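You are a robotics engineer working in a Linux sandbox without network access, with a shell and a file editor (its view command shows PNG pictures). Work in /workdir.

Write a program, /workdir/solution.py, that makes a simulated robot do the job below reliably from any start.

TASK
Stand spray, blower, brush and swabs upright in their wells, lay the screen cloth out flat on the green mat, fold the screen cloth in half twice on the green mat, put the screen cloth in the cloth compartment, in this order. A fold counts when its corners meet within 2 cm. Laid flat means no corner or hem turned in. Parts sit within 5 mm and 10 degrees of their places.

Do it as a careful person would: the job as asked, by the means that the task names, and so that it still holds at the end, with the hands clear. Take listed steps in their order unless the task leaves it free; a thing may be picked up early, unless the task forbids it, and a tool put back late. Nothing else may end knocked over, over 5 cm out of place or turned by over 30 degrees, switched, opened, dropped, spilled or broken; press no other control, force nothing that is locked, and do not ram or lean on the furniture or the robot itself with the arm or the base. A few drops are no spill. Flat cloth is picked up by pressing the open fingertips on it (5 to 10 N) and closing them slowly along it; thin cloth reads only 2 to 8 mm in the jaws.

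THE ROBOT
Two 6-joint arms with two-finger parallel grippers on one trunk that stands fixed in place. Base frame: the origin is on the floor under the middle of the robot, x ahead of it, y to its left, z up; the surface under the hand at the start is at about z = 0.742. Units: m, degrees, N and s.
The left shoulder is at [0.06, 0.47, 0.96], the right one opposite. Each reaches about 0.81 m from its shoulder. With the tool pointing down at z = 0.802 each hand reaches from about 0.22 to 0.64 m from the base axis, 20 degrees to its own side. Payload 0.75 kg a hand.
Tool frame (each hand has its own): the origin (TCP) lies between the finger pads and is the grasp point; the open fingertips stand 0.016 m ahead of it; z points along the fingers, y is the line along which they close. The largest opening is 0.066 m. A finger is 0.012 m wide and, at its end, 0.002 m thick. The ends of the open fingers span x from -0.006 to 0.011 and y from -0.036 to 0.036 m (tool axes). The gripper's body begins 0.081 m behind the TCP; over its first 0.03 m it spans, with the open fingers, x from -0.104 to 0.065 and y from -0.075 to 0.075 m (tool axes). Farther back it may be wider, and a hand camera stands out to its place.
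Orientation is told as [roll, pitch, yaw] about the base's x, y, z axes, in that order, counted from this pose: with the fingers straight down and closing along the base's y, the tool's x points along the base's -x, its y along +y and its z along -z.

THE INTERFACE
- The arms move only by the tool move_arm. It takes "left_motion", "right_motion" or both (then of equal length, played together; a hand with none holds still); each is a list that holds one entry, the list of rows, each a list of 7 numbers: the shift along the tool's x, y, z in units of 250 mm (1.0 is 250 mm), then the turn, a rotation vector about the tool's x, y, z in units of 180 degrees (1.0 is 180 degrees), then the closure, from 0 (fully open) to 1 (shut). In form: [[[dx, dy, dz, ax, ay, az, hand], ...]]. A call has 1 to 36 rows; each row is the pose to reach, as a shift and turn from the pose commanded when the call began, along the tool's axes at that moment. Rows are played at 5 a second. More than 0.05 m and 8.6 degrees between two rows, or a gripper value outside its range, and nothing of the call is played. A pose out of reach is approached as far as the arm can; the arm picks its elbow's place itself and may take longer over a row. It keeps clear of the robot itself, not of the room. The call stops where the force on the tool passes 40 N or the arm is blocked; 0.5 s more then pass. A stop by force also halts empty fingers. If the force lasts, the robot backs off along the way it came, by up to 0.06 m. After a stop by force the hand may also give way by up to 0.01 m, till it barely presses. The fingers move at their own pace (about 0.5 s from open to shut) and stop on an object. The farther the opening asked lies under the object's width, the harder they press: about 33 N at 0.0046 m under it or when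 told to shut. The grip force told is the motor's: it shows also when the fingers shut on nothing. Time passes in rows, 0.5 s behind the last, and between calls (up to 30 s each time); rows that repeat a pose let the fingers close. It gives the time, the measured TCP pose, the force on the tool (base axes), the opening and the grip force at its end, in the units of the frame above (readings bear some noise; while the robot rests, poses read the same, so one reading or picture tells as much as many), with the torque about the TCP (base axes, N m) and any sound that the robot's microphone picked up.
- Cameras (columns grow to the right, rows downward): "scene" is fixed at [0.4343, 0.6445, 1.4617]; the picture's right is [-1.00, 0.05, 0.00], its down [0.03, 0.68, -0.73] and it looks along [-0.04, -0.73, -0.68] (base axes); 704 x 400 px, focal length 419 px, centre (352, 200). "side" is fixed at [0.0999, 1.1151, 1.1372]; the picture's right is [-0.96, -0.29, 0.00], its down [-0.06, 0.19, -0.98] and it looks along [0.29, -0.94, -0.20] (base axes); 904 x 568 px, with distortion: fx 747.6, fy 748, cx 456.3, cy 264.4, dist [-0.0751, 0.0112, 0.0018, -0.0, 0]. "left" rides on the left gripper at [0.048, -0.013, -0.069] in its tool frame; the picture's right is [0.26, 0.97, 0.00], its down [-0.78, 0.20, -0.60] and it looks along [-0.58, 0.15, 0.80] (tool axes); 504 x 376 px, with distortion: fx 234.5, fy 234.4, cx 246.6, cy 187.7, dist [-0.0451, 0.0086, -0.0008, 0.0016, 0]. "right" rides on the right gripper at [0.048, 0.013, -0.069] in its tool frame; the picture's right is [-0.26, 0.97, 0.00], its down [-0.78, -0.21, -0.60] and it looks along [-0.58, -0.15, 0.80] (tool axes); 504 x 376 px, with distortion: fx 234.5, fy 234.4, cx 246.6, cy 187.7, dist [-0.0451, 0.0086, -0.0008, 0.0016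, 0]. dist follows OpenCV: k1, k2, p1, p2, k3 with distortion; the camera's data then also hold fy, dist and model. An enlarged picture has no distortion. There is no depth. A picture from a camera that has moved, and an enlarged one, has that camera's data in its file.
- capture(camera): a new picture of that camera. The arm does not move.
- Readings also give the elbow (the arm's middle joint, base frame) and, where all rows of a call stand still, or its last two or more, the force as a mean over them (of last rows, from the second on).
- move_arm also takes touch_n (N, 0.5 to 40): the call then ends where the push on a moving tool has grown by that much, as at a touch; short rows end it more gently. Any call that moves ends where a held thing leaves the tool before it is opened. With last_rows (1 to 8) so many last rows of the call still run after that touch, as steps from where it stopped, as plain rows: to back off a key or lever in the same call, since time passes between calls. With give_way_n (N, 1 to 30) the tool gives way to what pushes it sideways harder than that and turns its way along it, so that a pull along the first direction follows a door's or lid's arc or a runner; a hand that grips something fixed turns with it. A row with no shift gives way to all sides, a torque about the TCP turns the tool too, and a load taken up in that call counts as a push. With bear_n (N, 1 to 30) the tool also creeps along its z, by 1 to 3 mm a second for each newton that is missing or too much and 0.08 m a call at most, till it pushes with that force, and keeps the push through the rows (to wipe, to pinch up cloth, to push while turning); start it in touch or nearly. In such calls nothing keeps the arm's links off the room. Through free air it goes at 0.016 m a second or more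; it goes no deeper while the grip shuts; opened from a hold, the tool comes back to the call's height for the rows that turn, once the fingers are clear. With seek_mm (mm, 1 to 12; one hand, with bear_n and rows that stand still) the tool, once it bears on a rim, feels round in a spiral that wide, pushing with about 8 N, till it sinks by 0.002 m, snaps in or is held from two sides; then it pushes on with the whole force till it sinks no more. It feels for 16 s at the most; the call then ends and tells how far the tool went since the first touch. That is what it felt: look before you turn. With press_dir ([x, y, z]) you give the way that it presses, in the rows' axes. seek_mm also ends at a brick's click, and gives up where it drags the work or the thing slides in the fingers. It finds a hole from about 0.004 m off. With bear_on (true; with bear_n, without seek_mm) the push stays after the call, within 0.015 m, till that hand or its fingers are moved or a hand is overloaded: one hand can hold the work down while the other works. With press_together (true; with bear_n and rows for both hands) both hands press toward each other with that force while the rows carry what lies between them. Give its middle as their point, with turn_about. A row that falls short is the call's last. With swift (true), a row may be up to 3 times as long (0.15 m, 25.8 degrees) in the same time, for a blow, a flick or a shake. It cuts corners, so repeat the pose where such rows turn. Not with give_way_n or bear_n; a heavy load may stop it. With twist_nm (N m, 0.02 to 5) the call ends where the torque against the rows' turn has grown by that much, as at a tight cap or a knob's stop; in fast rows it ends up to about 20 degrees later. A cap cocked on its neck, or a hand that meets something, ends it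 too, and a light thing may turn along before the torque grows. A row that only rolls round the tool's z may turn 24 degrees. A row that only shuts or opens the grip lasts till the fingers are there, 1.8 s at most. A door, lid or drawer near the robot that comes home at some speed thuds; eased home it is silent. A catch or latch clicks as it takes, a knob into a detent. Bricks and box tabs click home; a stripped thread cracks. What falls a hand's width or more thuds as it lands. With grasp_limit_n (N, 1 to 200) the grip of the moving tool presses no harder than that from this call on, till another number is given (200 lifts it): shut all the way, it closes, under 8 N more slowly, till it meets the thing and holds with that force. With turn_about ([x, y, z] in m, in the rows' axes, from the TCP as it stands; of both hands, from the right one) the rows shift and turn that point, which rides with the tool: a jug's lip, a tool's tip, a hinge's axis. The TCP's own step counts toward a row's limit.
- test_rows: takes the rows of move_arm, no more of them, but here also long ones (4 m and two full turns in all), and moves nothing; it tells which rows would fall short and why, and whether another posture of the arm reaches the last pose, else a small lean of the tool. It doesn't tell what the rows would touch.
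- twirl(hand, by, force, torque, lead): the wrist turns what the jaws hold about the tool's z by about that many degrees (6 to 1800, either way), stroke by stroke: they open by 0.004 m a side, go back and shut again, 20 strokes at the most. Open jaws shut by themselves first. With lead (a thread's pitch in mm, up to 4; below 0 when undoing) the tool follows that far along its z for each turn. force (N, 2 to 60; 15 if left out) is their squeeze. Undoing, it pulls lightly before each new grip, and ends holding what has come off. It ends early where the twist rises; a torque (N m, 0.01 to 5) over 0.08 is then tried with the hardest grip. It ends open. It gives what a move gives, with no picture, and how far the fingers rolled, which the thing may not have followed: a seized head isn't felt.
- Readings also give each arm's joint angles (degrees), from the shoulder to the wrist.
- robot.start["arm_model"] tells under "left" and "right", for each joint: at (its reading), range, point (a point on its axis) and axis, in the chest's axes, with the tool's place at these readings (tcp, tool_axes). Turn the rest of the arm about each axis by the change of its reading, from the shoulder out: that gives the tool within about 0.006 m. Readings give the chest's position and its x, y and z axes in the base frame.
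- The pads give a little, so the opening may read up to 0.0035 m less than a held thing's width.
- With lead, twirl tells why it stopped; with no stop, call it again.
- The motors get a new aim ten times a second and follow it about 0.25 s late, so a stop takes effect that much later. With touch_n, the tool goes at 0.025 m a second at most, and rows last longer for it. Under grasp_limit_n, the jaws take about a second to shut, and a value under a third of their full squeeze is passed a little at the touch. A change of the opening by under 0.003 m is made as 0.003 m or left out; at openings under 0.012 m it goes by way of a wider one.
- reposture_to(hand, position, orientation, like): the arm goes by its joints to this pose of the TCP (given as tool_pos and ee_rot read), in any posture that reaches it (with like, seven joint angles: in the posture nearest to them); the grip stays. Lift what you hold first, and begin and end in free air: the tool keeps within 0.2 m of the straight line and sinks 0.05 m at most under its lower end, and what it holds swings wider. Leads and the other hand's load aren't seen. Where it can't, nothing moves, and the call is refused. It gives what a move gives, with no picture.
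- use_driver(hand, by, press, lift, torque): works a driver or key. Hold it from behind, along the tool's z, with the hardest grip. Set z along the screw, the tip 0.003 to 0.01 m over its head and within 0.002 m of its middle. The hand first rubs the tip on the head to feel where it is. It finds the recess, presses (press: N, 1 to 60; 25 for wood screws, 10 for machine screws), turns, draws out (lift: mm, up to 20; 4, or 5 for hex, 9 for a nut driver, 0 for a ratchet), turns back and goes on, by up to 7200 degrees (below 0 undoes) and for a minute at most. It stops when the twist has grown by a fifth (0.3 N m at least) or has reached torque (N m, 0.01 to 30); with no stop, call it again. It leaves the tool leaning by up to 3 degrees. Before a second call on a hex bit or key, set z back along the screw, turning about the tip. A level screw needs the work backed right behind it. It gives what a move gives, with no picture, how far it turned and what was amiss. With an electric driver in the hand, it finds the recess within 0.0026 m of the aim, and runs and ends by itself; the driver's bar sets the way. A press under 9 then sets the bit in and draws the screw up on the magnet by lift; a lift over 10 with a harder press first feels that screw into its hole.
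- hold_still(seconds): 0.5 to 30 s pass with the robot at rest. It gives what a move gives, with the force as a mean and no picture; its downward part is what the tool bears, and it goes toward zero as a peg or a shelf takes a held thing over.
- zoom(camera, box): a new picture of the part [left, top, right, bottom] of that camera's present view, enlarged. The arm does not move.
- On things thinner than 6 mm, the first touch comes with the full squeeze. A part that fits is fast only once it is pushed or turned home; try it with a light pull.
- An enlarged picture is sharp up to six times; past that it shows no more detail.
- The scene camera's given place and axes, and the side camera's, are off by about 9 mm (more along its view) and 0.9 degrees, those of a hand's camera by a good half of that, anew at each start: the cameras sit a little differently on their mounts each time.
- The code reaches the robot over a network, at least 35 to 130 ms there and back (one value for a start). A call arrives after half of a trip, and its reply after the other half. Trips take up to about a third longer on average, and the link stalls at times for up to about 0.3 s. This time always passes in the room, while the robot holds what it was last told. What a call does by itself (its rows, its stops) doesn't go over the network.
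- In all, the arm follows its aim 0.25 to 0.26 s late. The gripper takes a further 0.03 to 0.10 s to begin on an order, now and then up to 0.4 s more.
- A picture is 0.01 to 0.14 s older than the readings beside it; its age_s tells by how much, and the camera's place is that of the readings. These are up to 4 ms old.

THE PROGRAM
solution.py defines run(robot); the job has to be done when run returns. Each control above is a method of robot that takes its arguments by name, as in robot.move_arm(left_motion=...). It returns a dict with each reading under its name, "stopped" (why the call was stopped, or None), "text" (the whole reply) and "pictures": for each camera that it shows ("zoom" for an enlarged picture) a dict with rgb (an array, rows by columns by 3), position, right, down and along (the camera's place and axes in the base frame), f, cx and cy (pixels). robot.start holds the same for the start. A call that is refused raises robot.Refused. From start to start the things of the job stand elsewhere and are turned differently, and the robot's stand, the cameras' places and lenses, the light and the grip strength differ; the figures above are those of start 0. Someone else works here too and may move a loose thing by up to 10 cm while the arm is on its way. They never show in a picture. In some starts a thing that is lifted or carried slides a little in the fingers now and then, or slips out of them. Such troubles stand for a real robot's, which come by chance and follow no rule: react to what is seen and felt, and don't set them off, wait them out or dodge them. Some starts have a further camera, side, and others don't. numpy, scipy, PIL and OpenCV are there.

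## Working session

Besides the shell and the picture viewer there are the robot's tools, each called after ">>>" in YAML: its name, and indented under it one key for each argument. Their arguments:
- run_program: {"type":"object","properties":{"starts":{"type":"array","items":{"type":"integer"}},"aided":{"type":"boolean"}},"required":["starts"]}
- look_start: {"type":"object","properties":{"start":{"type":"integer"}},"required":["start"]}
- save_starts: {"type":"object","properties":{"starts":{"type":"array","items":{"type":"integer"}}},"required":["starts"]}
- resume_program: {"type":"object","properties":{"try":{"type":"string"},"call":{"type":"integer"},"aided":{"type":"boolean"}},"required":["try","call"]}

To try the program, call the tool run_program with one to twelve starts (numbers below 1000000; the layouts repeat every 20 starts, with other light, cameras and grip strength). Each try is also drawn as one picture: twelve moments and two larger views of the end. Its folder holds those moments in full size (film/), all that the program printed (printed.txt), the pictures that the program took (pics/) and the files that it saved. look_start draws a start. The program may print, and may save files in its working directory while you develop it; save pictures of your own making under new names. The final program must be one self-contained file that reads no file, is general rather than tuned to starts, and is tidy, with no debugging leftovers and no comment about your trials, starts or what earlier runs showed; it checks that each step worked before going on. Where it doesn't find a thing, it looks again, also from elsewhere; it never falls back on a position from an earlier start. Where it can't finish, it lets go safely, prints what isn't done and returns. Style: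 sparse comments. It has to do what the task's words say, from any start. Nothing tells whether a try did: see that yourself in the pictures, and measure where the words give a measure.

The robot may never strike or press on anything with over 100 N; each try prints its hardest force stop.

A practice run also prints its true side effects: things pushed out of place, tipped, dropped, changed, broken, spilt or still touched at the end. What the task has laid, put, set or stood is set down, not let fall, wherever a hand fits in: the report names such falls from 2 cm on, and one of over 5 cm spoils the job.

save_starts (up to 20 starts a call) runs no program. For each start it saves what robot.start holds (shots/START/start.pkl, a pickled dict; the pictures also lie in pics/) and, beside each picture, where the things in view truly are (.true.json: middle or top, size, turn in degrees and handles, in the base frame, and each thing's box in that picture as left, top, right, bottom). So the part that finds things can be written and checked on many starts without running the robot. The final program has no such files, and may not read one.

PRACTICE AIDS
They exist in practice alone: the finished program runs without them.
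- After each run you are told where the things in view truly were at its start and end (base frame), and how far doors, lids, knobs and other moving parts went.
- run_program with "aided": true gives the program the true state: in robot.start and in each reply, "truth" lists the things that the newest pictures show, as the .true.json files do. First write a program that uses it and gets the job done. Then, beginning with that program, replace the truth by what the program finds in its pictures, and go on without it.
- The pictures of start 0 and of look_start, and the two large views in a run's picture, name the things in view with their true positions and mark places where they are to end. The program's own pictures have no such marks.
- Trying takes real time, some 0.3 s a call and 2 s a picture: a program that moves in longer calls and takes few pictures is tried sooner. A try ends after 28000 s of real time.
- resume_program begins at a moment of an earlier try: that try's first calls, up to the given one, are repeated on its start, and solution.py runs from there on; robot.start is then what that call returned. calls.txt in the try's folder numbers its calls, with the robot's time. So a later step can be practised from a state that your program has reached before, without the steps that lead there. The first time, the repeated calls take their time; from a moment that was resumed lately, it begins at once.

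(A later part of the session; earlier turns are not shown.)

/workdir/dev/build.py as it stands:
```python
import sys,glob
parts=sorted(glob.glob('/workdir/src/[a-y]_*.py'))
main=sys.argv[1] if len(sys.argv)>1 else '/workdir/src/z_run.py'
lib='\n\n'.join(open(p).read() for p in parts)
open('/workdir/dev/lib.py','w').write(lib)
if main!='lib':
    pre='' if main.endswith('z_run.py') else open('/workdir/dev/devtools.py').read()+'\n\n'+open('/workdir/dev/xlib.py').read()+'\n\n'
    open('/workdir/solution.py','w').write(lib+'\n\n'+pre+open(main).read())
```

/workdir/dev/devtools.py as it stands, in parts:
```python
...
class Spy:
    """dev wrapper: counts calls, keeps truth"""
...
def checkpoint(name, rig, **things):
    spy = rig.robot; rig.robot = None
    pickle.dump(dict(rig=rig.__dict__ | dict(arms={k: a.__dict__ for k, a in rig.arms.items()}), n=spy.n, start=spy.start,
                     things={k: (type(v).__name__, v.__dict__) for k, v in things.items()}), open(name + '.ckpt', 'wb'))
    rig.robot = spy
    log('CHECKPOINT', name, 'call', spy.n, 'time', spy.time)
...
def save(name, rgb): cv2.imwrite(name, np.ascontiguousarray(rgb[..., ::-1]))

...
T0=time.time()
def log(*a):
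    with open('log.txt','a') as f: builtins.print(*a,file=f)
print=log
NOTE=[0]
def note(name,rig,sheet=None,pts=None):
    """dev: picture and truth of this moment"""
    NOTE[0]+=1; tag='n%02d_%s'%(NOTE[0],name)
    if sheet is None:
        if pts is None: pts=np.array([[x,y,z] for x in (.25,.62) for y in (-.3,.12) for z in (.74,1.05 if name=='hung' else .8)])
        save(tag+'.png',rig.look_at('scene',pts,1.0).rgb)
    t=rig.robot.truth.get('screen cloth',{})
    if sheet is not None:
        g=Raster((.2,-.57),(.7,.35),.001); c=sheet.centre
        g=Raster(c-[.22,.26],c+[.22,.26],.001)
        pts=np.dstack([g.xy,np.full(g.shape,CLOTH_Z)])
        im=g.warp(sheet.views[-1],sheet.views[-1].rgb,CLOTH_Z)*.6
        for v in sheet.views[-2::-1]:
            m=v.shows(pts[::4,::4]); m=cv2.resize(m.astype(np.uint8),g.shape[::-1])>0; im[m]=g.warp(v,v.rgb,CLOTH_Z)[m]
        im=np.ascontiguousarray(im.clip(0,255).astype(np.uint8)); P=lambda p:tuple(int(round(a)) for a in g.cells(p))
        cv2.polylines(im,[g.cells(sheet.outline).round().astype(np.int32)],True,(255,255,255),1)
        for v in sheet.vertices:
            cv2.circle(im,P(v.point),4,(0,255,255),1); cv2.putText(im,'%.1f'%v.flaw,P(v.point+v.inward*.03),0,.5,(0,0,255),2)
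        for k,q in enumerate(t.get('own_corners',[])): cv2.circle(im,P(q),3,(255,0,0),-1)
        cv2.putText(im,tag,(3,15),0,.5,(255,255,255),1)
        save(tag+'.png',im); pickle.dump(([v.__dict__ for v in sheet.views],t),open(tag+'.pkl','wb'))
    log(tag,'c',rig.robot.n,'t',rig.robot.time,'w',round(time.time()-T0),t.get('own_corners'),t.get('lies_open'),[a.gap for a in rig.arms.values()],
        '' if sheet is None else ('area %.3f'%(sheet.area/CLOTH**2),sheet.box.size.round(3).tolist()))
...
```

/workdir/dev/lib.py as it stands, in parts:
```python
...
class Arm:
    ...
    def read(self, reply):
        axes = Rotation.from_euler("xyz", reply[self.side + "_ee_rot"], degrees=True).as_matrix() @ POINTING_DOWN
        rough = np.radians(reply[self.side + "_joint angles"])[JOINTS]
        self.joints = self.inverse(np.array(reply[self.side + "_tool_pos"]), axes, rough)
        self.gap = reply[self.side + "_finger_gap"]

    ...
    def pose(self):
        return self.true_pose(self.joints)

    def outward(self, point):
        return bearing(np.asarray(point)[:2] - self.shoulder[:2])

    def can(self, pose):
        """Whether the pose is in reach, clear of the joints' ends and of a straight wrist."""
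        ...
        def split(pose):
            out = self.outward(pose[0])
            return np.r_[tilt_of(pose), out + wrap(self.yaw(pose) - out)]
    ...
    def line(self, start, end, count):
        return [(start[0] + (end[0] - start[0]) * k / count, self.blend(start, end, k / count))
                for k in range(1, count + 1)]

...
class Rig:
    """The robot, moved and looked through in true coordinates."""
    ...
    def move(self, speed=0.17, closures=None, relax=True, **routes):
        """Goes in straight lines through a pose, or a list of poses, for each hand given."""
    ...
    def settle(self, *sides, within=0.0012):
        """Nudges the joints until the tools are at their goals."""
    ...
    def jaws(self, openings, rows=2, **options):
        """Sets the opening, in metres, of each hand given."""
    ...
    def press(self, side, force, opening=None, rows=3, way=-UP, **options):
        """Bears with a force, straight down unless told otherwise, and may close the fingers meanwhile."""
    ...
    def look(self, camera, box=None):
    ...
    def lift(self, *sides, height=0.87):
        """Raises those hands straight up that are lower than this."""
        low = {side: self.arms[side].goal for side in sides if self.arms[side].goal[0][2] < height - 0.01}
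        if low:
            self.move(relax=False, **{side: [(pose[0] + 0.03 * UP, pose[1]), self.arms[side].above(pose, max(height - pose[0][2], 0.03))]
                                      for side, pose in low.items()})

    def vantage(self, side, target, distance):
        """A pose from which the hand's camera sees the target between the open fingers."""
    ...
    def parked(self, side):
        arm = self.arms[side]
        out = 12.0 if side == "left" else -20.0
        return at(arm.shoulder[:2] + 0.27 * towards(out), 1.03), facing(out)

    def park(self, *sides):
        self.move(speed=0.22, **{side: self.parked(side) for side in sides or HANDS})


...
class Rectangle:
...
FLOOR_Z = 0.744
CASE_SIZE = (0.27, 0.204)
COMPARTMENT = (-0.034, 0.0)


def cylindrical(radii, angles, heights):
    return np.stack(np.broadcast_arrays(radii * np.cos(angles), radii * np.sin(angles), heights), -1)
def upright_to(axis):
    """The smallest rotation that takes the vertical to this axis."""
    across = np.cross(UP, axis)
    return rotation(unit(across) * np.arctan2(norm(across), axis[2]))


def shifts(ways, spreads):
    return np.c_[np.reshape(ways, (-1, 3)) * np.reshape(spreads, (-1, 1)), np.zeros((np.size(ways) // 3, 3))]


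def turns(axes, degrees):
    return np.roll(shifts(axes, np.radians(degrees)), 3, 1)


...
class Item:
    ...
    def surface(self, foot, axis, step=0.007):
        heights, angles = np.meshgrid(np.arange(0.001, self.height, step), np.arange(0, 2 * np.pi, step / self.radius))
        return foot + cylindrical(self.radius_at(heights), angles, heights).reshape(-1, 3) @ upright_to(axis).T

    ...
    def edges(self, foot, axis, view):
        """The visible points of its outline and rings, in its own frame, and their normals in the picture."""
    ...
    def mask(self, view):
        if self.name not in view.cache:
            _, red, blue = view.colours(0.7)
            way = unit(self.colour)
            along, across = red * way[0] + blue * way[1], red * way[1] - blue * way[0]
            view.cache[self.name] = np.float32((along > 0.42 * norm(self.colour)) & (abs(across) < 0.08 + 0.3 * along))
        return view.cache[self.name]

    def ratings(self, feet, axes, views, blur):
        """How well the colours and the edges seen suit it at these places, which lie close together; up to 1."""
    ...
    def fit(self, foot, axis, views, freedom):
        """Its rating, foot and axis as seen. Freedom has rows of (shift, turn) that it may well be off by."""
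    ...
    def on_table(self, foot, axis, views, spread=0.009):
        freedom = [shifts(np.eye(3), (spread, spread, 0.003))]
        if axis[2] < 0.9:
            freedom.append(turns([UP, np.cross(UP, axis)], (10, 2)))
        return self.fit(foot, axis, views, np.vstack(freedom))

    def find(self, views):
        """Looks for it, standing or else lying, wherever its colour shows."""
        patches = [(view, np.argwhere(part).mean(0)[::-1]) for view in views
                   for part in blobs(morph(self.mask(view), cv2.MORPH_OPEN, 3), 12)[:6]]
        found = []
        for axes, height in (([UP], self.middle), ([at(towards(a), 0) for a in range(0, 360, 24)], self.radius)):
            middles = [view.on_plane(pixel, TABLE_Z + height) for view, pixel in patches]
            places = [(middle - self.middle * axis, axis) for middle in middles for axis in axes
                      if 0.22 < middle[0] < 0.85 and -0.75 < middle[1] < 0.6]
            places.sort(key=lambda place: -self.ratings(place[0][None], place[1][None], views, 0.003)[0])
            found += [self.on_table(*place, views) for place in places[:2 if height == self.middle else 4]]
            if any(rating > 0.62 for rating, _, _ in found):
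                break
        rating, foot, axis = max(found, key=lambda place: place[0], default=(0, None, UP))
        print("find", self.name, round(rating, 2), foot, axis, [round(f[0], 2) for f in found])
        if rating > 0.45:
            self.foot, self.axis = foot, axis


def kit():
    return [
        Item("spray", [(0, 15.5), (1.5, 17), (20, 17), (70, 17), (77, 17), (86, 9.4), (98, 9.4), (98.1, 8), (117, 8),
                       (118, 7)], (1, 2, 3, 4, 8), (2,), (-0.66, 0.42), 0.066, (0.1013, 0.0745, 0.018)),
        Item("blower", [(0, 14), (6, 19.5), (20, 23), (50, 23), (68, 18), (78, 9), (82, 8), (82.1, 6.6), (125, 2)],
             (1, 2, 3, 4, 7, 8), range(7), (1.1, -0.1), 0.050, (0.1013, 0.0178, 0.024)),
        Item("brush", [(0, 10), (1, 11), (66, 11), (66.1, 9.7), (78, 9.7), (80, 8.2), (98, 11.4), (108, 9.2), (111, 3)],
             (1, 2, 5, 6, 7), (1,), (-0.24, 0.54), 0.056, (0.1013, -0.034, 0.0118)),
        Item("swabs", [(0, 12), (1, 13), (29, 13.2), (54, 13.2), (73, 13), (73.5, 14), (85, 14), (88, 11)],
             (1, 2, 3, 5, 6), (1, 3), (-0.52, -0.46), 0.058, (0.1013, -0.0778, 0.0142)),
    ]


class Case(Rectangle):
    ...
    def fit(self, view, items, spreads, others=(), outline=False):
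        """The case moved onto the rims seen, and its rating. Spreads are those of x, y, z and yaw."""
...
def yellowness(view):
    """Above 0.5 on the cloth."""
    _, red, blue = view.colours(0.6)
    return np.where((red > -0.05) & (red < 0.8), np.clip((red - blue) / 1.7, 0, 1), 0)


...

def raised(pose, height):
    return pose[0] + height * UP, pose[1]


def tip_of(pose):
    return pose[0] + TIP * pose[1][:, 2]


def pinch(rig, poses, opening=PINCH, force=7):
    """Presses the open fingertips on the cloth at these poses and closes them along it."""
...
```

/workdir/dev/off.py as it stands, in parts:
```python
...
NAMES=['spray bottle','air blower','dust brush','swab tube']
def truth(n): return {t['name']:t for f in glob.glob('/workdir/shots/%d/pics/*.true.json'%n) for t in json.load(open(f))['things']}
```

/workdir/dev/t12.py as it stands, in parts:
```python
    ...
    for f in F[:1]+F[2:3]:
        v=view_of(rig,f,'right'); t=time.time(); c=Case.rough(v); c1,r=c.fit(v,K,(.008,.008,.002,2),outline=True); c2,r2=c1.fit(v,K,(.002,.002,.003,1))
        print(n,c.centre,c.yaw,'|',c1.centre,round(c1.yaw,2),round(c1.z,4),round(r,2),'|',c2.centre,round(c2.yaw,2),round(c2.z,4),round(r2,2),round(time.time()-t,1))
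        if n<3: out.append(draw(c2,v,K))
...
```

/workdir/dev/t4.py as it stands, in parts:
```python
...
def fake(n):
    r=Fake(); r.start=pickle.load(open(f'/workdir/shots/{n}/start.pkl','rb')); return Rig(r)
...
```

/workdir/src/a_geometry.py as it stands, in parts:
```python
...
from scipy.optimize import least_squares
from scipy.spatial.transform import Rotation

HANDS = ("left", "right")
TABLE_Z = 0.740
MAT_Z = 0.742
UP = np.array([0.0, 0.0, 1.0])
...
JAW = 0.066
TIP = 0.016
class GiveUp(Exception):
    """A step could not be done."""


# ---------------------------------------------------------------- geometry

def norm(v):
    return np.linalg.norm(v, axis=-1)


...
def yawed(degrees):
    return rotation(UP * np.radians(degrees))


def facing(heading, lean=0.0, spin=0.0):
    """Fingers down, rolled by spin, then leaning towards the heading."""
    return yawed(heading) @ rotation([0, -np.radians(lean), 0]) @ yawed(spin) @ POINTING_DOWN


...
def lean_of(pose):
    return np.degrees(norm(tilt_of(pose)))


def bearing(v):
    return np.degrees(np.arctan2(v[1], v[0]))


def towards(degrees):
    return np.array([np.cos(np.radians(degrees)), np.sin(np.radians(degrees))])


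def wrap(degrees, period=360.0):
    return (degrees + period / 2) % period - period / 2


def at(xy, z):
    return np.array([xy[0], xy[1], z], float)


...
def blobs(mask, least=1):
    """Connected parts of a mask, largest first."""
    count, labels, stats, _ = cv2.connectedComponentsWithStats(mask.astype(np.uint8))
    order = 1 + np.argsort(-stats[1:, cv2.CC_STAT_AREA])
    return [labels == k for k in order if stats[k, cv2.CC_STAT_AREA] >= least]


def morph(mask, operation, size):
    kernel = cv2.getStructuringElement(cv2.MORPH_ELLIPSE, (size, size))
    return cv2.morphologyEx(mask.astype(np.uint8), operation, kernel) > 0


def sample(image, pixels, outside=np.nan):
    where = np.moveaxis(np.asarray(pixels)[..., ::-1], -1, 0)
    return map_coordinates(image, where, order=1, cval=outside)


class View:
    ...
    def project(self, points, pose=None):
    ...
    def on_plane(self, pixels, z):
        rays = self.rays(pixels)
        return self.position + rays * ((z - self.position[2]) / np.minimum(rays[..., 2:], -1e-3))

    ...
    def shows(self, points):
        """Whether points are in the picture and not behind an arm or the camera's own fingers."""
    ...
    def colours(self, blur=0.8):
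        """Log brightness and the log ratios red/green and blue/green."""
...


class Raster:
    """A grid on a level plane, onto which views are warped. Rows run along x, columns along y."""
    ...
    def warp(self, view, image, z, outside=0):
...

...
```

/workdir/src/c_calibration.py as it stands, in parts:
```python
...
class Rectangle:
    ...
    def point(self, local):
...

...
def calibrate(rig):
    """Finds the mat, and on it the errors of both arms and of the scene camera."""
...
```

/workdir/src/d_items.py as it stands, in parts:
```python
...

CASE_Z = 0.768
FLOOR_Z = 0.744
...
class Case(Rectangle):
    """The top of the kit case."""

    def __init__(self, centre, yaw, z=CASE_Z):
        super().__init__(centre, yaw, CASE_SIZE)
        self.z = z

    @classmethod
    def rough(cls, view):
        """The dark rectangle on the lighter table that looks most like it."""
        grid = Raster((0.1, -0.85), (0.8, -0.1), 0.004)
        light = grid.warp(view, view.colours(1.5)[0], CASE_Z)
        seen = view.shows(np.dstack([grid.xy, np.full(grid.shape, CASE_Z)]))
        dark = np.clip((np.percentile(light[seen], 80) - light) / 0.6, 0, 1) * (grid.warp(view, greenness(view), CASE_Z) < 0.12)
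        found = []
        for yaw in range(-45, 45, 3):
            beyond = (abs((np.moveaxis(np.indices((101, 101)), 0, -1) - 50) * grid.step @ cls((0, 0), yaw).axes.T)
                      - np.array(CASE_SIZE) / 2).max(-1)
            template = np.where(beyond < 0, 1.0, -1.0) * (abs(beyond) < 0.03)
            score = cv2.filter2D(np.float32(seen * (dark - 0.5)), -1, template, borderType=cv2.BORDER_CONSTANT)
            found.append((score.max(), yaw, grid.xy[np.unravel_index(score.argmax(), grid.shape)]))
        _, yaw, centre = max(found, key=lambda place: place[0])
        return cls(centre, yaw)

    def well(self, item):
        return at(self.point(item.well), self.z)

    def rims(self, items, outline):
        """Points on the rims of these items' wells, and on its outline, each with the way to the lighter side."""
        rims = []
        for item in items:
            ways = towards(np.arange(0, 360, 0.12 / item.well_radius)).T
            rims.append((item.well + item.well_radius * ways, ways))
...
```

View /workdir/tmp/m1.png

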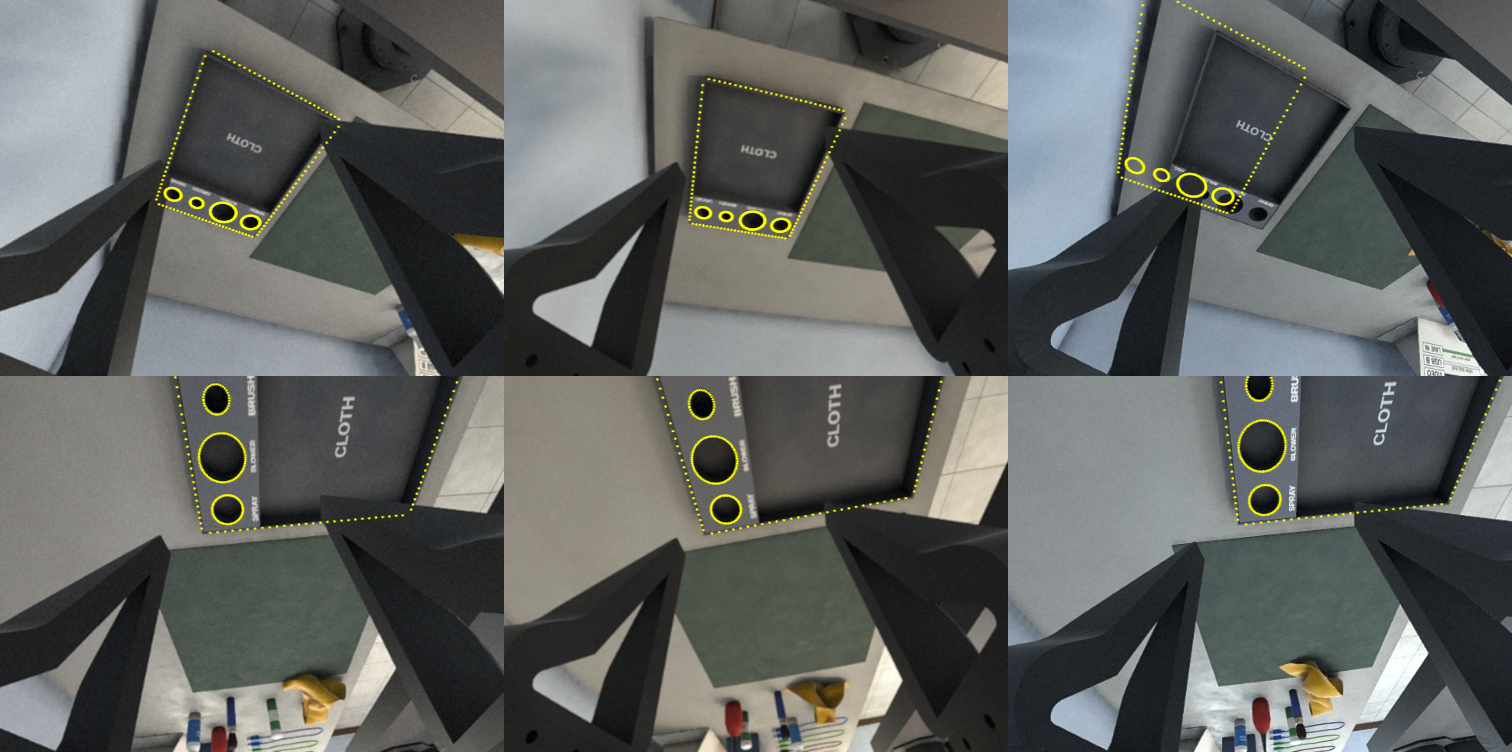

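```bash
cd /workdir; python3 - <<'E'
s=open('src/d_items.py').read()
a=s.index('    @classmethod\n    def rough'); b=s.index('    def well(self')
s=s[:a]+'''    @classmethod
    def rough(cls, view, items):
        """The place where the steps from dark to light best suit its outline and these items' wells."""
        grid = Raster((0.15, -0.85), (0.8, -0.1), 0.0025)
        light = gaussian_filter(grid.warp(view, view.colours()[0], CASE_Z), 1.3)
        slope = np.dstack(np.gradient(light)) * view.shows(np.dstack([grid.xy, np.full(grid.shape, CASE_Z)]))[..., None]
        slope = np.float32(slope / np.maximum(norm(slope), 0.06)[..., None])
        found = []
        for yaw in range(-44, 45, 2):
            case, template = cls((0, 0), yaw), np.zeros((141, 141, 2))
            local, ways = case.rims(items, True)
            np.add.at(template, tuple(np.round(case.point(local[:, :2]) / grid.step + 70).astype(int).T), ways[:, :2] @ case.axes)
            score = sum(cv2.filter2D(slope[..., k], -1, template[..., k], borderType=cv2.BORDER_CONSTANT) for k in (0, 1))
            found.append((score.max(), yaw, grid.xy[np.unravel_index(score.argmax(), grid.shape)]))
        _, yaw, centre = max(found, key=lambda place: place[0])
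        return cls(centre, yaw)

'''+s[b:]
s=s.replace("CASE_Z = 0.768","CASE_Z = 0.767")
open('src/d_items.py','w').write(s)
s=open('dev/t12.py').read().replace('Case.rough(v)','Case.rough(v,K)').replace("print(n,c.centre","print(n,Case.rough(v,[]).centre,c.centre"); s=s[:s.index('V,_=')]
open('dev/t12.py','w').write(s)
E
python3 dev/build.py lib; python3 dev/t12.py
```

```text
0 [ 0.415  -0.4475] [ 0.415  -0.4475] 0.0 | [ 0.4165 -0.4486] -0.63 0.7664 0.57 | [ 0.4229 -0.4469] -0.94 0.7586 0.77 1.5
0 [ 0.42   -0.4475] [ 0.4175 -0.45  ] 0.0 | [ 0.4154 -0.4517] 0.25 0.7658 0.89 | [ 0.4157 -0.4518] 0.53 0.7634 0.94 1.1
1 [ 0.4175 -0.51  ] [ 0.4175 -0.51  ] 2.0 | [ 0.4183 -0.5084] 1.22 0.7669 0.55 | [ 0.4194 -0.5053] 0.38 0.7649 0.64 1.2
1 [ 0.4225 -0.505 ] [ 0.42  -0.505] 0.0 | [ 0.418  -0.5042] -0.67 0.7633 0.86 | [ 0.4175 -0.5036] -0.87 0.7616 0.93 1.1
2 [ 0.415  -0.4525] [ 0.415  -0.4525] 0.0 | [ 0.4178 -0.4544] -0.78 0.7641 0.73 | [ 0.4214 -0.4548] -0.24 0.7593 0.85 1.2
2 [ 0.42  -0.455] [ 0.4175 -0.455 ] 0.0 | [ 0.4139 -0.4569] -0.49 0.7668 0.86 | [ 0.4141 -0.4569] -0.34 0.7658 0.95 1.4
3 [ 0.42   -0.4625] [ 0.42   -0.4525] 0.0 | [ 0.4223 -0.4556] -0.67 0.7642 0.76 | [ 0.4234 -0.456 ] -0.44 0.7624 0.88 1.4
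3 [ 0.4225 -0.455 ] [ 0.4225 -0.455 ] 0.0 | [ 0.4184 -0.4565] -0.59 0.7667 0.85 | [ 0.4186 -0.4565] -0.5 0.7658 0.95 1.4
7 [ 0.425  -0.4475] [ 0.425  -0.4475] 0.0 | [ 0.4249 -0.4513] 0.55 0.7634 0.7 | [ 0.4248 -0.4514] 0.56 0.7631 0.83 1.1
7 [ 0.4825 -0.24  ] [ 0.4225 -0.455 ] 2.0 | [ 0.421  -0.4506] 0.37 0.7678 0.88 | [ 0.421  -0.4505] 0.39 0.7676 0.95 1.1
8 [ 0.4175 -0.46  ] [ 0.415  -0.4475] 0.0 | [ 0.4191 -0.4506] -0.65 0.7639 0.69 | [ 0.4178 -0.4531] -0.22 0.766 0.84 0.9
8 [ 0.4225 -0.4525] [ 0.4175 -0.45  ] 0.0 | [ 0.4153 -0.453 ] -0.42 0.7664 0.87 | [ 0.4154 -0.4531] -0.4 0.7667 0.94 0.9
12 [ 0.4175 -0.4575] [ 0.415  -0.4575] 2.0 | [ 0.4151 -0.4535] 1.1 0.7681 0.67 | [ 0.4172 -0.4511] 0.21 0.7651 0.85 0.9
12 [ 0.4225 -0.45  ] [ 0.4175 -0.45  ] 0.0 | [ 0.4144 -0.4512] 0.41 0.7655 0.85 | [ 0.4144 -0.4512] 0.49 0.7653 0.94 0.9
13 [ 0.42 -0.46] [ 0.4225 -0.4475] 0.0 | [ 0.4263 -0.4502] -0.19 0.7643 0.61 | [ 0.4271 -0.4496] -0.39 0.762 0.81 0.9
13 [ 0.4275 -0.4475] [ 0.425 -0.45 ] 0.0 | [ 0.4222 -0.4516] 0.16 0.7644 0.89 | [ 0.4223 -0.4516] 0.28 0.764 0.94 0.9
17 [ 0.425 -0.455] [ 0.4225 -0.445 ] 0.0 | [ 0.4263 -0.4468] -0.36 0.765 0.61 | [ 0.4277 -0.4489] 0.08 0.7634 0.78 0.9
17 [ 0.43   -0.4475] [ 0.425 -0.445] 0.0 | [ 0.423  -0.4489] 0.19 0.7654 0.85 | [ 0.4229 -0.4487] 0.12 0.7646 0.92 0.9
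```

```bash
cd /workdir; mv src/f_flatten.py dev/old_flatten.py
python3 - <<'E'
s=open('src/a_geometry.py').read()
s=s.replace('''    """A step could not be done."""
''','''    """A step could not be done."""


class Lost(Exception):
    """A thing is not where it should be, on the table or in a hand."""
''').replace('''def bearing(v):''','''def raised(pose, height):
    return pose[0] + height * UP, pose[1]


def tip_of(pose):
    return pose[0] + TIP * pose[1][:, 2]


def bearing(v):''')
open('src/a_geometry.py','w').write(s)
s=open('src/d_items.py').read()
a=s.index('    def find(self, views):'); b=s.index('def kit():')
s=s[:a]+'''    def find(self, views):
        """The best rating, foot and axis among the places, standing or else lying, where its colour shows."""
        patches = [(view, np.argwhere(part).mean(0)[::-1]) for view in views
                   for part in blobs(morph(self.mask(view), cv2.MORPH_OPEN, 3), 12)[:6]]
        found = [(0.0, None, UP)]
        for axes, height, count in (([UP], self.middle, 2), ([at(towards(a), 0) for a in range(0, 360, 24)], self.radius, 4)):
            middles = [view.on_plane(pixel, TABLE_Z + height) for view, pixel in patches]
            places = [(middle - self.middle * axis, axis) for middle in middles for axis in axes
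                      if 0.22 < middle[0] < 0.85 and -0.75 < middle[1] < 0.6]
            places.sort(key=lambda place: -self.ratings(place[0][None], place[1][None], views, 0.003)[0])
            found += [self.on_table(*place, views) for place in places[:count]]
            if any(place[0] > SURE for place in found):
                break
        log("find", self.name, [(round(float(f[0]), 2), f[1], f[2]) for f in found[1:]])
        return max(found, key=lambda place: place[0])


'''+s[b:]
s=s.replace("COMPARTMENT = (-0.034, 0.0)\n","COMPARTMENT = (-0.034, 0.0)\n# Ratings from which a match is likely and sure.\nLIKELY, SURE = 0.45, 0.65\n")
open('src/d_items.py','w').write(s)
s=open('dev/build.py').read()
s=s.replace("open('/workdir/dev/lib.py','w').write(lib)","open('/workdir/dev/lib.py','w').write(lib+'\\nlog=print\\ndef note(*a,**k): pass\\n')")
open('dev/build.py','w').write(s)
E
cat > src/f_wells.py <<'E'
# ---------------------------------------------------------------- putting the items into their wells

TRAVEL_Z = 0.92
HOVER = 0.09
GRIP_FORCE = 14
WELL_DEPTH = CASE_Z - FLOOR_Z
LOOKOUTS = [(0.56, 0.24), (0.42, 0.28), (0.46, -0.08), (0.44, -0.42), (0.66, 0.05), (0.66, -0.3)]


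def hand_boxes(opening):
    """Low and high corners, in tool axes, of boxes around the body, the camera and the fingers."""
    boxes = [((-0.104, -0.075, -0.3), (0.065, 0.075, -0.081)), ((0.028, -0.04, -0.09), (0.07, 0.04, -0.05))]
    for back in np.arange(0.006, 0.1, 0.012):
        half = opening / 2 + 0.003 + 0.42 * back
        boxes.append(((-0.006 - 0.1 * back, -half, TIP - back - 0.006), (0.009 + 0.1 * back, half, TIP - back + 0.006)))
    return np.moveaxis(np.array(boxes), 1, 0)


def room(poses, opening, points):
    """The least distance that the hand keeps from these points, and its body and camera from the table."""
    low, high = hand_boxes(opening)
    least = 0.05
    for position, axes in poses:
        local = ((points[norm(points - position) < 0.24] - position) @ axes)[:, None]
        lowest = position[2] + np.minimum(low[:2] * axes[2], high[:2] * axes[2]).sum(1).min()
        least = min(least, lowest - MAT_Z, np.maximum(low - local, local - high).max(2).min(initial=1))
    return least


def backed(pose, distance):
    return pose[0] - distance * pose[1][:, 2], pose[1]


def way_in(pose):
    """From travelling height to a pose, the last stretch along the fingers."""
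    hover = backed(pose, HOVER)
    return [raised(hover, max(0.0, TRAVEL_Z - hover[0][2])), hover, backed(pose, HOVER / 2), pose]


def heap_in(views):
    """Points that are yellow in every view that shows them."""
    points = np.moveaxis(np.mgrid[0.22:0.7:0.012, -0.3:0.5:0.012, 0.75:0.83:0.012], 0, -1).reshape(-1, 3)
    shown = np.array([view.shows(points) for view in views])
    yellow = np.array([sample(yellowness(view), view.project(points), 0) > 0.5 for view in views])
    return points[(yellow | ~shown).all(0) & (yellow & shown).any(0)] - 0.012 * UP


class Packer:
    """Brings each item to where the right hand can take it from above, and stands it in its well."""

    def __init__(self, rig, mat):
        self.rig, self.mat, self.items = rig, mat, kit()
        self.case, self.heap, self.held = None, np.zeros((0, 3)), None

    def loose(self):
        return [item for item in self.items if not item.packed]

    def obstacles(self, item):
        corners = self.case.corners(CASE_Z)
        return np.concatenate([self.heap, *np.linspace(corners, np.roll(corners, 1, 0), 20)] + [
            other.surface(other.foot, other.axis, 0.01) for other in self.items if other is not item and other.foot is not None])

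    def go_look(self, side, spot, distance):
        rig, other = self.rig, HANDS[side == "left"]
        rig.lift(*HANDS, height=TRAVEL_Z)
        rig.move(speed=0.22, closures={side: 0.0} if self.held is None else None,
                 **{side: rig.vantage(side, at(spot, TABLE_Z), distance), other: rig.parked(other)})
        return rig.look(side)

    def find_case(self):
        for dx, dy in ((0, 0), (0.08, 0.06), (-0.02, -0.1)):
            spot = self.mat.point([0.0, -0.335]) if self.case is None else self.case.point([0.04, 0])
            view, items = self.go_look("right", spot + [dx, dy], 0.3), self.loose()
            packed = [item for item in self.items if item.packed]
            case, rating = Case.rough(view, items).fit(view, items, (0.005, 0.005, 0.002, 1.5), packed, outline=True)
            log("case", case.centre, case.yaw, case.z, rating)
            if rating > LIKELY:
                return self.set_case(case)
        raise GiveUp("the kit case was not found")

    def set_case(self, case):
        self.case = case
        for item in self.items:
            if item.packed:
                item.foot = case.well(item) - WELL_DEPTH * UP

    def survey(self, item):
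        """Finds this item, and on the way the other loose ones and the heap of cloth."""
        spots = LOOKOUTS if item.foot is None else [item.foot[:2]] + LOOKOUTS
        views, best = [], (0.0,)
        for spot in spots:
            views.append(self.go_look("left" if spot[1] > 0 else "right", spot, 0.42))
            pair = [views[-1], self.rig.look("scene")]
            if len(views) == 1 and (spot[1] > 0 or not len(self.heap)):
                self.heap = heap_in(pair)
            for other in self.loose():
                if other is item or other.foot is None or spot[1] > 0:
                    found = other.find(pair)
                    if other is item:
                        best = max(best, found, key=lambda place: place[0])
                    elif found[0] > (LIKELY if other.foot is None else SURE):
                        other.foot, other.axis = found[1:]
            if best[0] > SURE and (len(views) > 1 or all(other is item or other.foot is not None for other in self.loose())):
                break
        if best[0] < LIKELY:
            raise GiveUp(f"the {item.name} was not found")
        item.foot, item.axis = best[1:]

    def grips(self, item, side):
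        """Poses in which this hand could take the item, each with its cost."""
        arm, centre = self.rig.arms[side], item.foot + item.grip * item.axis
        out = arm.outward(centre)
        if item.axis[2] > 0.7:
            return [((centre, facing(out + swing, lean)), abs(swing) / 60 + abs(lean - 25) / 25)
                    for swing in range(-75, 76, 15) for lean in (0, 15, 20, 26, 33, 40, 48, 56, 64)]
        grips = []
        for lean, spin in itertools.product((32, 26, 20, 10, 0, -10, -20, -30), (180, 0)):
            axes = facing(bearing(-item.axis), lean, spin)
            short = max(0.0, TIP + (0.002 + 0.006 * abs(axes[2, 0]) - item.radius) / -axes[2, 2])
            grips.append((backed((centre, axes), short), abs(lean - 32) / 20 if lean >= 20 and spin else 4 + abs(lean) / 20))
        return grips

    def drops(self, item, side, grip):
        """Poses on the mat at which to let go: upright where the grip allows it, else lying in a handier way."""
        arm, right = self.rig.arms[side], self.rig.arms["right"]
        foot, axis = (item.foot - grip[0]) @ grip[1], item.axis @ grip[1]
        for local in itertools.product((-0.04, -0.08, -0.12, 0.0), (0.06, 0.02, 0.1, -0.04)):
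            spot = self.mat.point(local)
            out = arm.outward(spot)
            if axis[2] < -0.3 and axis[0] < 0.1:
                if all(right.can(pose) for pose in way_in((at(spot, MAT_Z + item.grip), facing(90)))):
                    for swing in (0, 25, -25):
                        axes = facing(out + swing, np.degrees(np.arctan2(-axis[0], -axis[2])))
                        yield at(spot, MAT_Z) - axes @ foot, axes
            else:
                for heading in (-30, -70, 10, 150, 110):
                    yield at(spot, grip[0][2] + MAT_Z - TABLE_Z), yawed(heading - bearing(-item.axis)) @ grip[1]

    def route(self, item, side, grip, drop, opening, obstacles):
        """The lowest way from grip to drop that clears everything, or None."""
        arm, body = self.rig.arms[side], (item.surface(item.foot, item.axis, 0.012) - grip[0]) @ grip[1]
        if not all(arm.can(pose) for pose in way_in(drop)) or room(way_in(drop), opening, obstacles) < 0.02:
            return None
        for height in (0.015, 0.04, 0.07, 0.1, 0.145):
            route = [raised(grip, height), raised(drop, height)]
            poses = route[:1] + arm.line(*route, 14)
            points = np.array([position + body @ axes.T for position, axes in poses])
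            near = obstacles[obstacles[:, 2] > points[..., 2].min() - 0.015]
            if (points[..., 2].min() > MAT_Z + 0.008 and all(arm.can(pose) for pose in poses)
                    and room(poses[1:], item.width, obstacles) > 0.012
                    and (not len(near) or cKDTree(near).query(points[1:].reshape(-1, 3))[0].min() > 0.016)):
                return route + [raised(drop, 0.012)]
        return None

    def plan(self, item):
        """The clearest way to bring the item onto the mat: its room, side, opening, grip and route; or None."""
        obstacles, choices = self.obstacles(item), []
        for side in HANDS:
            for grip, cost in self.grips(item, side):
                if all(self.rig.arms[side].can(pose) for pose in way_in(grip)):
                    for play in (0.02, 0.012):
                        opening = min(JAW, 2 * item.radius + play)
                        clear = room(way_in(grip), opening, obstacles)
                        choices.append((cost + 2 * (play < 0.02) + 400 * max(0.0, 0.016 - clear), clear, side, opening, grip))
        for _, clear, side, opening, grip in sorted(choices, key=lambda choice: choice[0])[:60]:
            for drop in self.drops(item, side, grip):
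                route = self.route(item, side, grip, drop, opening, obstacles)
                if route:
                    return clear, side, opening, grip, route
        return None

    def take(self, item, side, grip, opening):
        """Looks at the item once more from close by and grips it. Gives how far it was from where it was thought."""
        rig, arm, other = self.rig, self.rig.arms[side], HANDS[side == "left"]
        rig.lift(*HANDS, height=TRAVEL_Z)
        if norm(rig.arms[other].goal[0] - grip[0]) < 0.35:
            rig.park(other)
        rig.move(speed=0.22, closures={side: 0.0}, **{side: way_in(grip)[:2]})
        view = rig.look(side)
        rating, foot, axis = item.on_table(item.foot, item.axis, [view], 0.006)
        note("hover", rig, item=item, place=(foot, axis), view=view, rating=rating)
        if rating < LIKELY + 0.05 or norm(foot - item.foot) > 0.02:
            raise Lost
        turn = yawed(bearing(axis) - bearing(item.axis)) if axis[2] < 0.7 else np.eye(3)
        grip, shift = (foot + turn @ (grip[0] - item.foot), turn @ grip[1]), foot - item.foot
        item.foot, item.axis = foot, axis
        rig.move(speed=0.1, closures={side: 1 - opening / JAW}, **{side: [backed(grip, HOVER - 0.01), grip]})
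        rig.settle(side)
        rig.jaws({side: 0.0}, grasp_limit_n=GRIP_FORCE)
        position, axes = arm.pose
        self.held = ((foot - position) @ axes, axis @ axes)
        log("gripped", item.name, side, arm.gap, rig.reply[side + "_finger_force"], self.held)
        self.check_grip(item, side)
        return shift

    def check_grip(self, item, side):
        """Keeps track of where the held item is, and of whether it still is held."""
        position, axes = self.rig.arms[side].pose
        item.foot, item.axis = position + axes @ self.held[0], axes @ self.held[1]
        if not 0.4 * item.width < self.rig.arms[side].gap < 2 * item.radius + 0.004:
            raise Lost

    def carry(self, item, side, route, speed=0.14):
        stopped = self.rig.move(speed=speed, **{side: route})
        self.check_grip(item, side)
        if stopped:
            raise Lost

    def see_in_hand(self, item, side):
        view = self.rig.look(side)
        position, axes = view.tool
        self.check_grip(item, side)
        freedom = np.r_[shifts([item.axis, np.cross(item.axis, axes[:, 1]), axes[:, 1]], (0.005, 0.0025, 0.001)),
                        turns([axes[:, 1], np.cross(item.axis, axes[:, 1])], (3, 0.7))]
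        for width in (1, 3):
            rating, foot, axis = item.fit(item.foot, item.axis, [view], freedom * width)
            note("held", self.rig, item=item, place=(foot, axis), view=view, rating=rating)
            if rating > LIKELY + 0.05:
                item.foot, item.axis, self.held = foot, axis, ((foot - position) @ axes, axis @ axes)
                return view
        raise Lost

    def standing(self, foot, axes):
        """The pose, turned about like this, at which the held item stands upright on this spot."""
        axes = upright_to(axes @ self.held[1]).T @ axes
        return foot - axes @ self.held[0], axes

    def let_go(self, item, side, play=0.016):
        rig, arm = self.rig, self.rig.arms[side]
        rig.jaws({side: min(JAW, 2 * item.radius + play)}, rows=4, grasp_limit_n=200)
        self.held = None
        rig.move(speed=0.12, **{side: way_in(arm.goal)[1::-1]})

    def bring(self, item, side, opening, grip, route):
        rig = self.rig
        shift = self.take(item, side, grip, opening)
        self.carry(item, side, [(route[0][0] + shift, route[0][1])] + route[1:])
        self.see_in_hand(item, side)
        drop = raised(route[-1], -0.012)
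        if item.axis[2] > 0.7:
            drop = self.standing(at(item.foot, MAT_Z), drop[1])
        self.carry(item, side, [raised(drop, 0.012), raised(drop, 0.004)], 0.06)
        rig.settle(side)
        rig.press(side, 2.5, rows=4)
        self.check_grip(item, side)
        note("stood", rig, item=item)
        self.let_go(item, side)

    def aim(self, item):
        """With the item in hand beside its well, gives where the well is."""
        others = [other for other in self.items if other.packed] + [item]
        for _ in range(3):
            axes = facing(90 + self.case.yaw)
            beside = at(self.case.point(item.well + [-0.045, 0.012]), self.case.z + 0.016)
            self.carry(item, "right", self.standing(beside, axes))
            view = self.see_in_hand(item, "right")
            case, rating = self.case.fit(view, self.loose(), (0.003, 0.003, 0.002, 0.5), others)
            close, match = case.fit(view, [item], (0.001, 0.001, 0.0001, 0.01), others)
            note("well", self.rig, item=item, case=close, view=view, rating=(rating, match))
            if min(rating, match) > LIKELY and item.foot[2] > case.z + 0.004:
                self.set_case(case)
                return close.well(item)
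            if min(rating, match) <= LIKELY:
                self.find_case()
                self.cross_case(item)
        raise Lost

    def cross_case(self, item):
        over = at(self.case.point([0.0, item.well[1] + 0.012]), self.case.z + 0.018)
        self.carry(item, "right", [self.standing(at(item.foot, max(item.foot[2], over[2])), self.rig.arms["right"].goal[1]),
                                   self.standing(over, facing(90 + self.case.yaw))])

    def insert(self, item):
        rig, arm = self.rig, self.rig.arms["right"]
        self.carry(item, "right", raised(arm.goal, 0.02), 0.08)
        self.see_in_hand(item, "right")
        self.cross_case(item)
        for _ in range(4):
            well, axes = self.aim(item), facing(90 + self.case.yaw)
            self.carry(item, "right", self.standing(well + 0.012 * UP, axes), 0.08)
            self.see_in_hand(item, "right")
            self.carry(item, "right", self.standing(well + 0.003 * UP, axes), 0.04)
            rig.settle("right", within=0.0005)
            note("over", rig, item=item, well=well)
            rig.move(speed=0.04, relax=False, right=self.standing(well - 0.005 * UP, axes))
            for options in ({}, {"seek_mm": 5}):
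                rig.press("right", 6 if options else 4, rows=8, **options)
                self.see_in_hand(item, "right")
                note("in", rig, item=item, well=well)
                if item.foot[2] < well[2] - WELL_DEPTH + 0.008:
                    return self.let_go(item, "right", 0.012)
            self.carry(item, "right", raised(arm.goal, well[2] + 0.016 - item.foot[2]), 0.06)
        self.cross_case(item)
        rig.press("right", 3, rows=12)
        raise Lost

    def seated(self, item):
        """Whether the item is seen to stand in its well."""
        home = self.case.well(item) - WELL_DEPTH * UP
        view = self.rig.look("right")
        rating, item.foot, item.axis = item.fit(home, UP, [view], np.r_[shifts(np.eye(3), (0.0015, 0.0015, 0.005)),
                                                                      turns(np.eye(3)[:2], (2, 2))])
        note("seated", self.rig, item=item, place=(item.foot, item.axis), view=view, rating=rating, well=home)
        if rating < LIKELY - 0.1:
            raise Lost
        return abs(item.foot - home).max() < 0.008 and item.axis[2] > np.cos(np.radians(8))

    def step(self, item):
        """One move that brings the item nearer to its well."""
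        grip = (item.foot + item.grip * item.axis, facing(90 + self.case.yaw))
        opening = min(JAW, 2 * item.radius + 0.016)
        if (item.axis[2] > 0.96 and all(self.rig.arms["right"].can(pose) for pose in way_in(grip))
                and room(way_in(grip), opening, self.obstacles(item)) > 0.004):
            self.take(item, "right", grip, opening)
            self.insert(item)
            item.packed = self.seated(item)
            return
        plan = self.plan(item)
        if plan is None:
            raise Lost
        log("plan", item.name, plan[:3], plan[3][0], lean_of(plan[3]), [p[0] for p in plan[4]])
        self.bring(item, *plan[1:])

    def pack(self, item):
        known = False
        for _ in range(12):
            if not known:
                self.survey(item)
            try:
                self.step(item)
                known = True
            except Lost:
                log("LOST", item.name, traceback.format_exc().split("\n")[-6:-2])
                known = False
                for side, arm in self.rig.arms.items():
                    if arm.closure > 0.9:
                        self.let_go(item, side)
            if item.packed:
                return
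        raise GiveUp(f"the {item.name} could not be stood in its well")
E
sed -i 's/^from scipy.spatial.transform/from scipy.spatial import cKDTree\nfrom scipy.spatial.transform/' src/a_geometry.py
cat > dev/t13.py <<'E'
from off import *
from t4 import fake
for n in range(20):
    T=truth(n); rig=fake(n); P=Packer(rig,Rectangle(T['green mat']['top'][:2],0,(.38,.4))); P.case=Case((.42,-.455),0)
    c=T['screen cloth']; hull=cv2.convexHull(np.float32([q[:2] for q in c['corners']+c['own_corners']]))
    pts=np.moveaxis(np.mgrid[0.22:0.7:0.012,-0.3:0.5:0.012],0,-1).reshape(-1,2); d=np.array([cv2.pointPolygonTest(hull,(float(x),float(y)),True) for x,y in pts])
    P.heap=np.c_[pts,np.minimum(c['top_z']-.012,.765+d*1.5)][d>-.012]
    for it,nm in zip(P.items,NAMES): it.foot=at(T[nm]['centre'],.74)
    row=[]; t=time.time()
    for it in P.items:
        p=P.plan(it)
        row.append(None if p is None else '%s c%2.0f o%.0f l%2.0f s%4.0f h%3.0f (%.2f,%.2f)'%(p[1][0],p[0]*1000,(p[2]-2*it.radius)*1000,lean_of(p[3]),wrap(rig.arms[p[1]].yaw(p[3])-rig.arms[p[1]].outward(p[3][0])),(p[4][0][0][2]-p[3][0][2])*1000,*p[4][-1][0][:2]))
        it.foot=None
    print(n,*row,round(time.time()-t,1),sep=' | ')
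E
python3 dev/build.py lib; python3 dev/t13.py
```

```text
0 | l c 4 o20 l33 s   0 h145 (0.42,-0.06) | l c50 o20 l26 s   0 h145 (0.42,-0.06) | l c17 o20 l26 s -30 h 40 (0.42,-0.06) | l c20 o20 l20 s   0 h 70 (0.42,-0.06) | 5.3
1 | l c45 o20 l20 s   0 h100 (0.38,-0.07) | l c-0 o20 l26 s  30 h 70 (0.42,-0.07) | l c13 o20 l20 s  30 h 70 (0.42,-0.07) | l c49 o20 l26 s   0 h 15 (0.42,-0.07) | 1.2
2 | l c33 o20 l26 s   0 h145 (0.42,-0.06) | l c21 o20 l20 s -60 h 70 (0.42,-0.06) | l c17 o20 l26 s  60 h 70 (0.42,-0.06) | l c30 o20 l20 s   0 h 70 (0.42,-0.06) | 1.0
3 | l c18 o20 l26 s -15 h145 (0.42,-0.06) | l c19 o20 l26 s  15 h145 (0.42,-0.06) | l c31 o20 l26 s   0 h 40 (0.42,-0.06) | l c50 o20 l26 s   0 h 40 (0.42,-0.06) | 0.8
4 | l c24 o20 l26 s   0 h 15 (0.42,-0.06) | l c40 o20 l33 s   0 h100 (0.42,-0.10) | l c38 o20 l26 s   0 h 15 (0.42,-0.06) | l c50 o20 l26 s   0 h 15 (0.42,-0.06) | 0.7
5 | l c19 o20 l26 s -15 h100 (0.42,-0.06) | l c50 o20 l26 s -45 h 70 (0.42,-0.06) | l c21 o20 l26 s   0 h 70 (0.42,-0.06) | l c50 o20 l26 s   0 h 40 (0.42,-0.06) | 0.6
6 | l c23 o20 l26 s   0 h100 (0.42,-0.06) | l c32 o20 l33 s -15 h 70 (0.42,-0.06) | l c 8 o20 l15 s -30 h 40 (0.38,-0.06) | l c15 o20 l26 s  60 h 70 (0.42,-0.06) | 0.9
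7 | l c46 o20 l15 s   0 h 70 (0.38,-0.06) | l c50 o20 l26 s   0 h 15 (0.42,-0.06) | l c16 o20 l33 s   0 h 15 (0.42,-0.06) | l c50 o20 l26 s   0 h 15 (0.42,-0.06) | 0.7
8 | l c20 o20 l26 s   0 h100 (0.42,-0.06) | l c50 o20 l15 s   0 h 70 (0.38,-0.06) | l c16 o20 l40 s -75 h 40 (0.42,-0.06) | l c26 o20 l26 s   0 h 15 (0.42,-0.06) | 0.8
9 | l c40 o20 l20 s   0 h 70 (0.42,-0.06) | l c16 o20 l20 s -15 h145 (0.38,-0.06) | l c21 o20 l26 s   0 h 15 (0.42,-0.06) | l c50 o20 l26 s   0 h 15 (0.42,-0.06) | 1.0
10 | l c30 o20 l26 s   0 h145 (0.42,-0.06) | l c19 o20 l 0 s   0 h 70 (0.34,-0.02) | l c50 o20 l26 s   0 h 15 (0.42,-0.06) | l c29 o20 l20 s   0 h 70 (0.42,-0.06) | 0.8
11 | l c16 o20 l20 s  15 h 70 (0.42,-0.06) | l c35 o20 l40 s   0 h 40 (0.42,-0.10) | l c17 o20 l26 s  30 h 70 (0.42,-0.06) | l c50 o20 l26 s   0 h 15 (0.42,-0.06) | 0.7
12 | l c16 o20 l48 s -45 h100 (0.42,-0.10) | l c20 o20 l26 s -15 h145 (0.42,-0.06) | l c50 o20 l26 s   0 h 15 (0.42,-0.06) | l c50 o20 l15 s   0 h 70 (0.38,-0.06) | 1.4
13 | l c32 o20 l26 s   0 h145 (0.42,-0.06) | l c50 o20 l26 s   0 h145 (0.38,-0.10) | l c41 o20 l26 s   0 h 70 (0.42,-0.06) | l c50 o20 l26 s -45 h 70 (0.42,-0.06) | 0.9
14 | l c34 o20 l33 s   0 h 40 (0.42,-0.06) | l c39 o20 l15 s   0 h100 (0.38,-0.06) | l c25 o20 l 0 s   0 h 40 (0.34,-0.02) | l c18 o20 l20 s   0 h 40 (0.42,-0.06) | 0.8
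15 | l c30 o20 l20 s   0 h 70 (0.42,-0.06) | l c13 o20 l26 s -75 h145 (0.42,-0.06) | l c31 o20 l26 s   0 h 70 (0.42,-0.06) | l c50 o20 l20 s   0 h 70 (0.42,-0.06) | 1.1
16 | l c26 o20 l40 s   0 h 70 (0.42,-0.06) | l c22 o20 l26 s -60 h100 (0.42,-0.06) | l c14 o20 l 0 s  15 h 70 (0.34,-0.02) | l c13 o20 l26 s  60 h 70 (0.42,-0.06) | 0.9
17 | l c12 o20 l40 s  60 h 40 (0.42,-0.06) | l c42 o20 l26 s   0 h145 (0.42,-0.06) | l c18 o20 l20 s   0 h 40 (0.42,-0.06) | l c50 o20 l26 s   0 h 70 (0.42,-0.06) | 1.4
18 | l c41 o20 l33 s   0 h145 (0.42,-0.06) | l c19 o20 l20 s   0 h 15 (0.42,-0.06) | l c41 o20 l26 s   0 h 15 (0.42,-0.06) | l c50 o20 l20 s   0 h 40 (0.42,-0.06) | 3.7
19 | l c17 o20 l26 s -30 h 70 (0.42,-0.06) | l c22 o20 l26 s   0 h 70 (0.42,-0.06) | l c18 o20 l20 s   0 h 70 (0.42,-0.06) | l c50 o20 l26 s   0 h 15 (0.42,-0.06) | 0.7
```

```bash
cd /workdir; python3 - <<'E'
s=open('dev/devtools.py').read()
s=s.replace('''def note(name,rig,sheet=None,pts=None):
    """dev: picture and truth of this moment"""
    NOTE[0]+=1; tag='n%02d_%s'%(NOTE[0],name)
''','''TN=dict(spray='spray bottle',blower='air blower',brush='dust brush',swabs='swab tube')
def note_item(tag,rig,item,place=None,view=None,rating=None,case=None,well=None):
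    t=rig.robot.truth.get(TN[item.name],{}); foot,axis=place or (item.foot,item.axis)
    if view is not None:
        im=cv2.resize(np.ascontiguousarray(view.rgb),None,fx=2,fy=2,interpolation=cv2.INTER_CUBIC)
        pts=foot+item.edges(foot,axis,view)[0]@upright_to(axis).T
        if case is not None:
            loc,_=case.rims([item],False); pts=np.r_[pts,np.c_[case.point(loc[:,:2]),np.full(len(loc),case.z)]]
        for q in view.project(pts)*2+.5: cv2.circle(im,tuple(np.int32(q.clip(-1e4,1e4)*16).tolist()),12,(255,255,0),-1,cv2.LINE_AA,4)
        save(tag+'_'+item.name+'.png',im)
    log(tag,item.name,'c',rig.robot.n,'t',rig.robot.time,'w',round(time.time()-T0),'foot',(foot*1000).round(1),'axis',axis[:2].round(3),'r',None if rating is None else np.round(rating,2),
        '' if well is None else 'off well %s'%((foot-well)*1000).round(1),'true',t.get('centre'),t.get('tilt'),'gap',[a.gap for a in rig.arms.values()])
def note(name,rig,sheet=None,pts=None,**k):
    """dev: picture and truth of this moment"""
    NOTE[0]+=1; tag='n%02d_%s'%(NOTE[0],name)
    if 'item' in k: return note_item(tag,rig,**k)
''')
open('dev/devtools.py','w').write(s)
E
cat > dev/x16.py <<'E'
def run(robot):
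  try:
    rig=Rig(Spy(robot)); mat,_=calibrate(rig); checkpoint('cal',rig,mat=mat)
    P=Packer(rig,mat); P.find_case()
    for it in P.items: P.pack(it)
    rig.lift(*HANDS,height=TRAVEL_Z); rig.park(); checkpoint('items',rig,mat=mat,case=P.case)
  except Exception: log(traceback.format_exc())
E
python3 dev/build.py dev/x16.py
```

```text
(no output)
```

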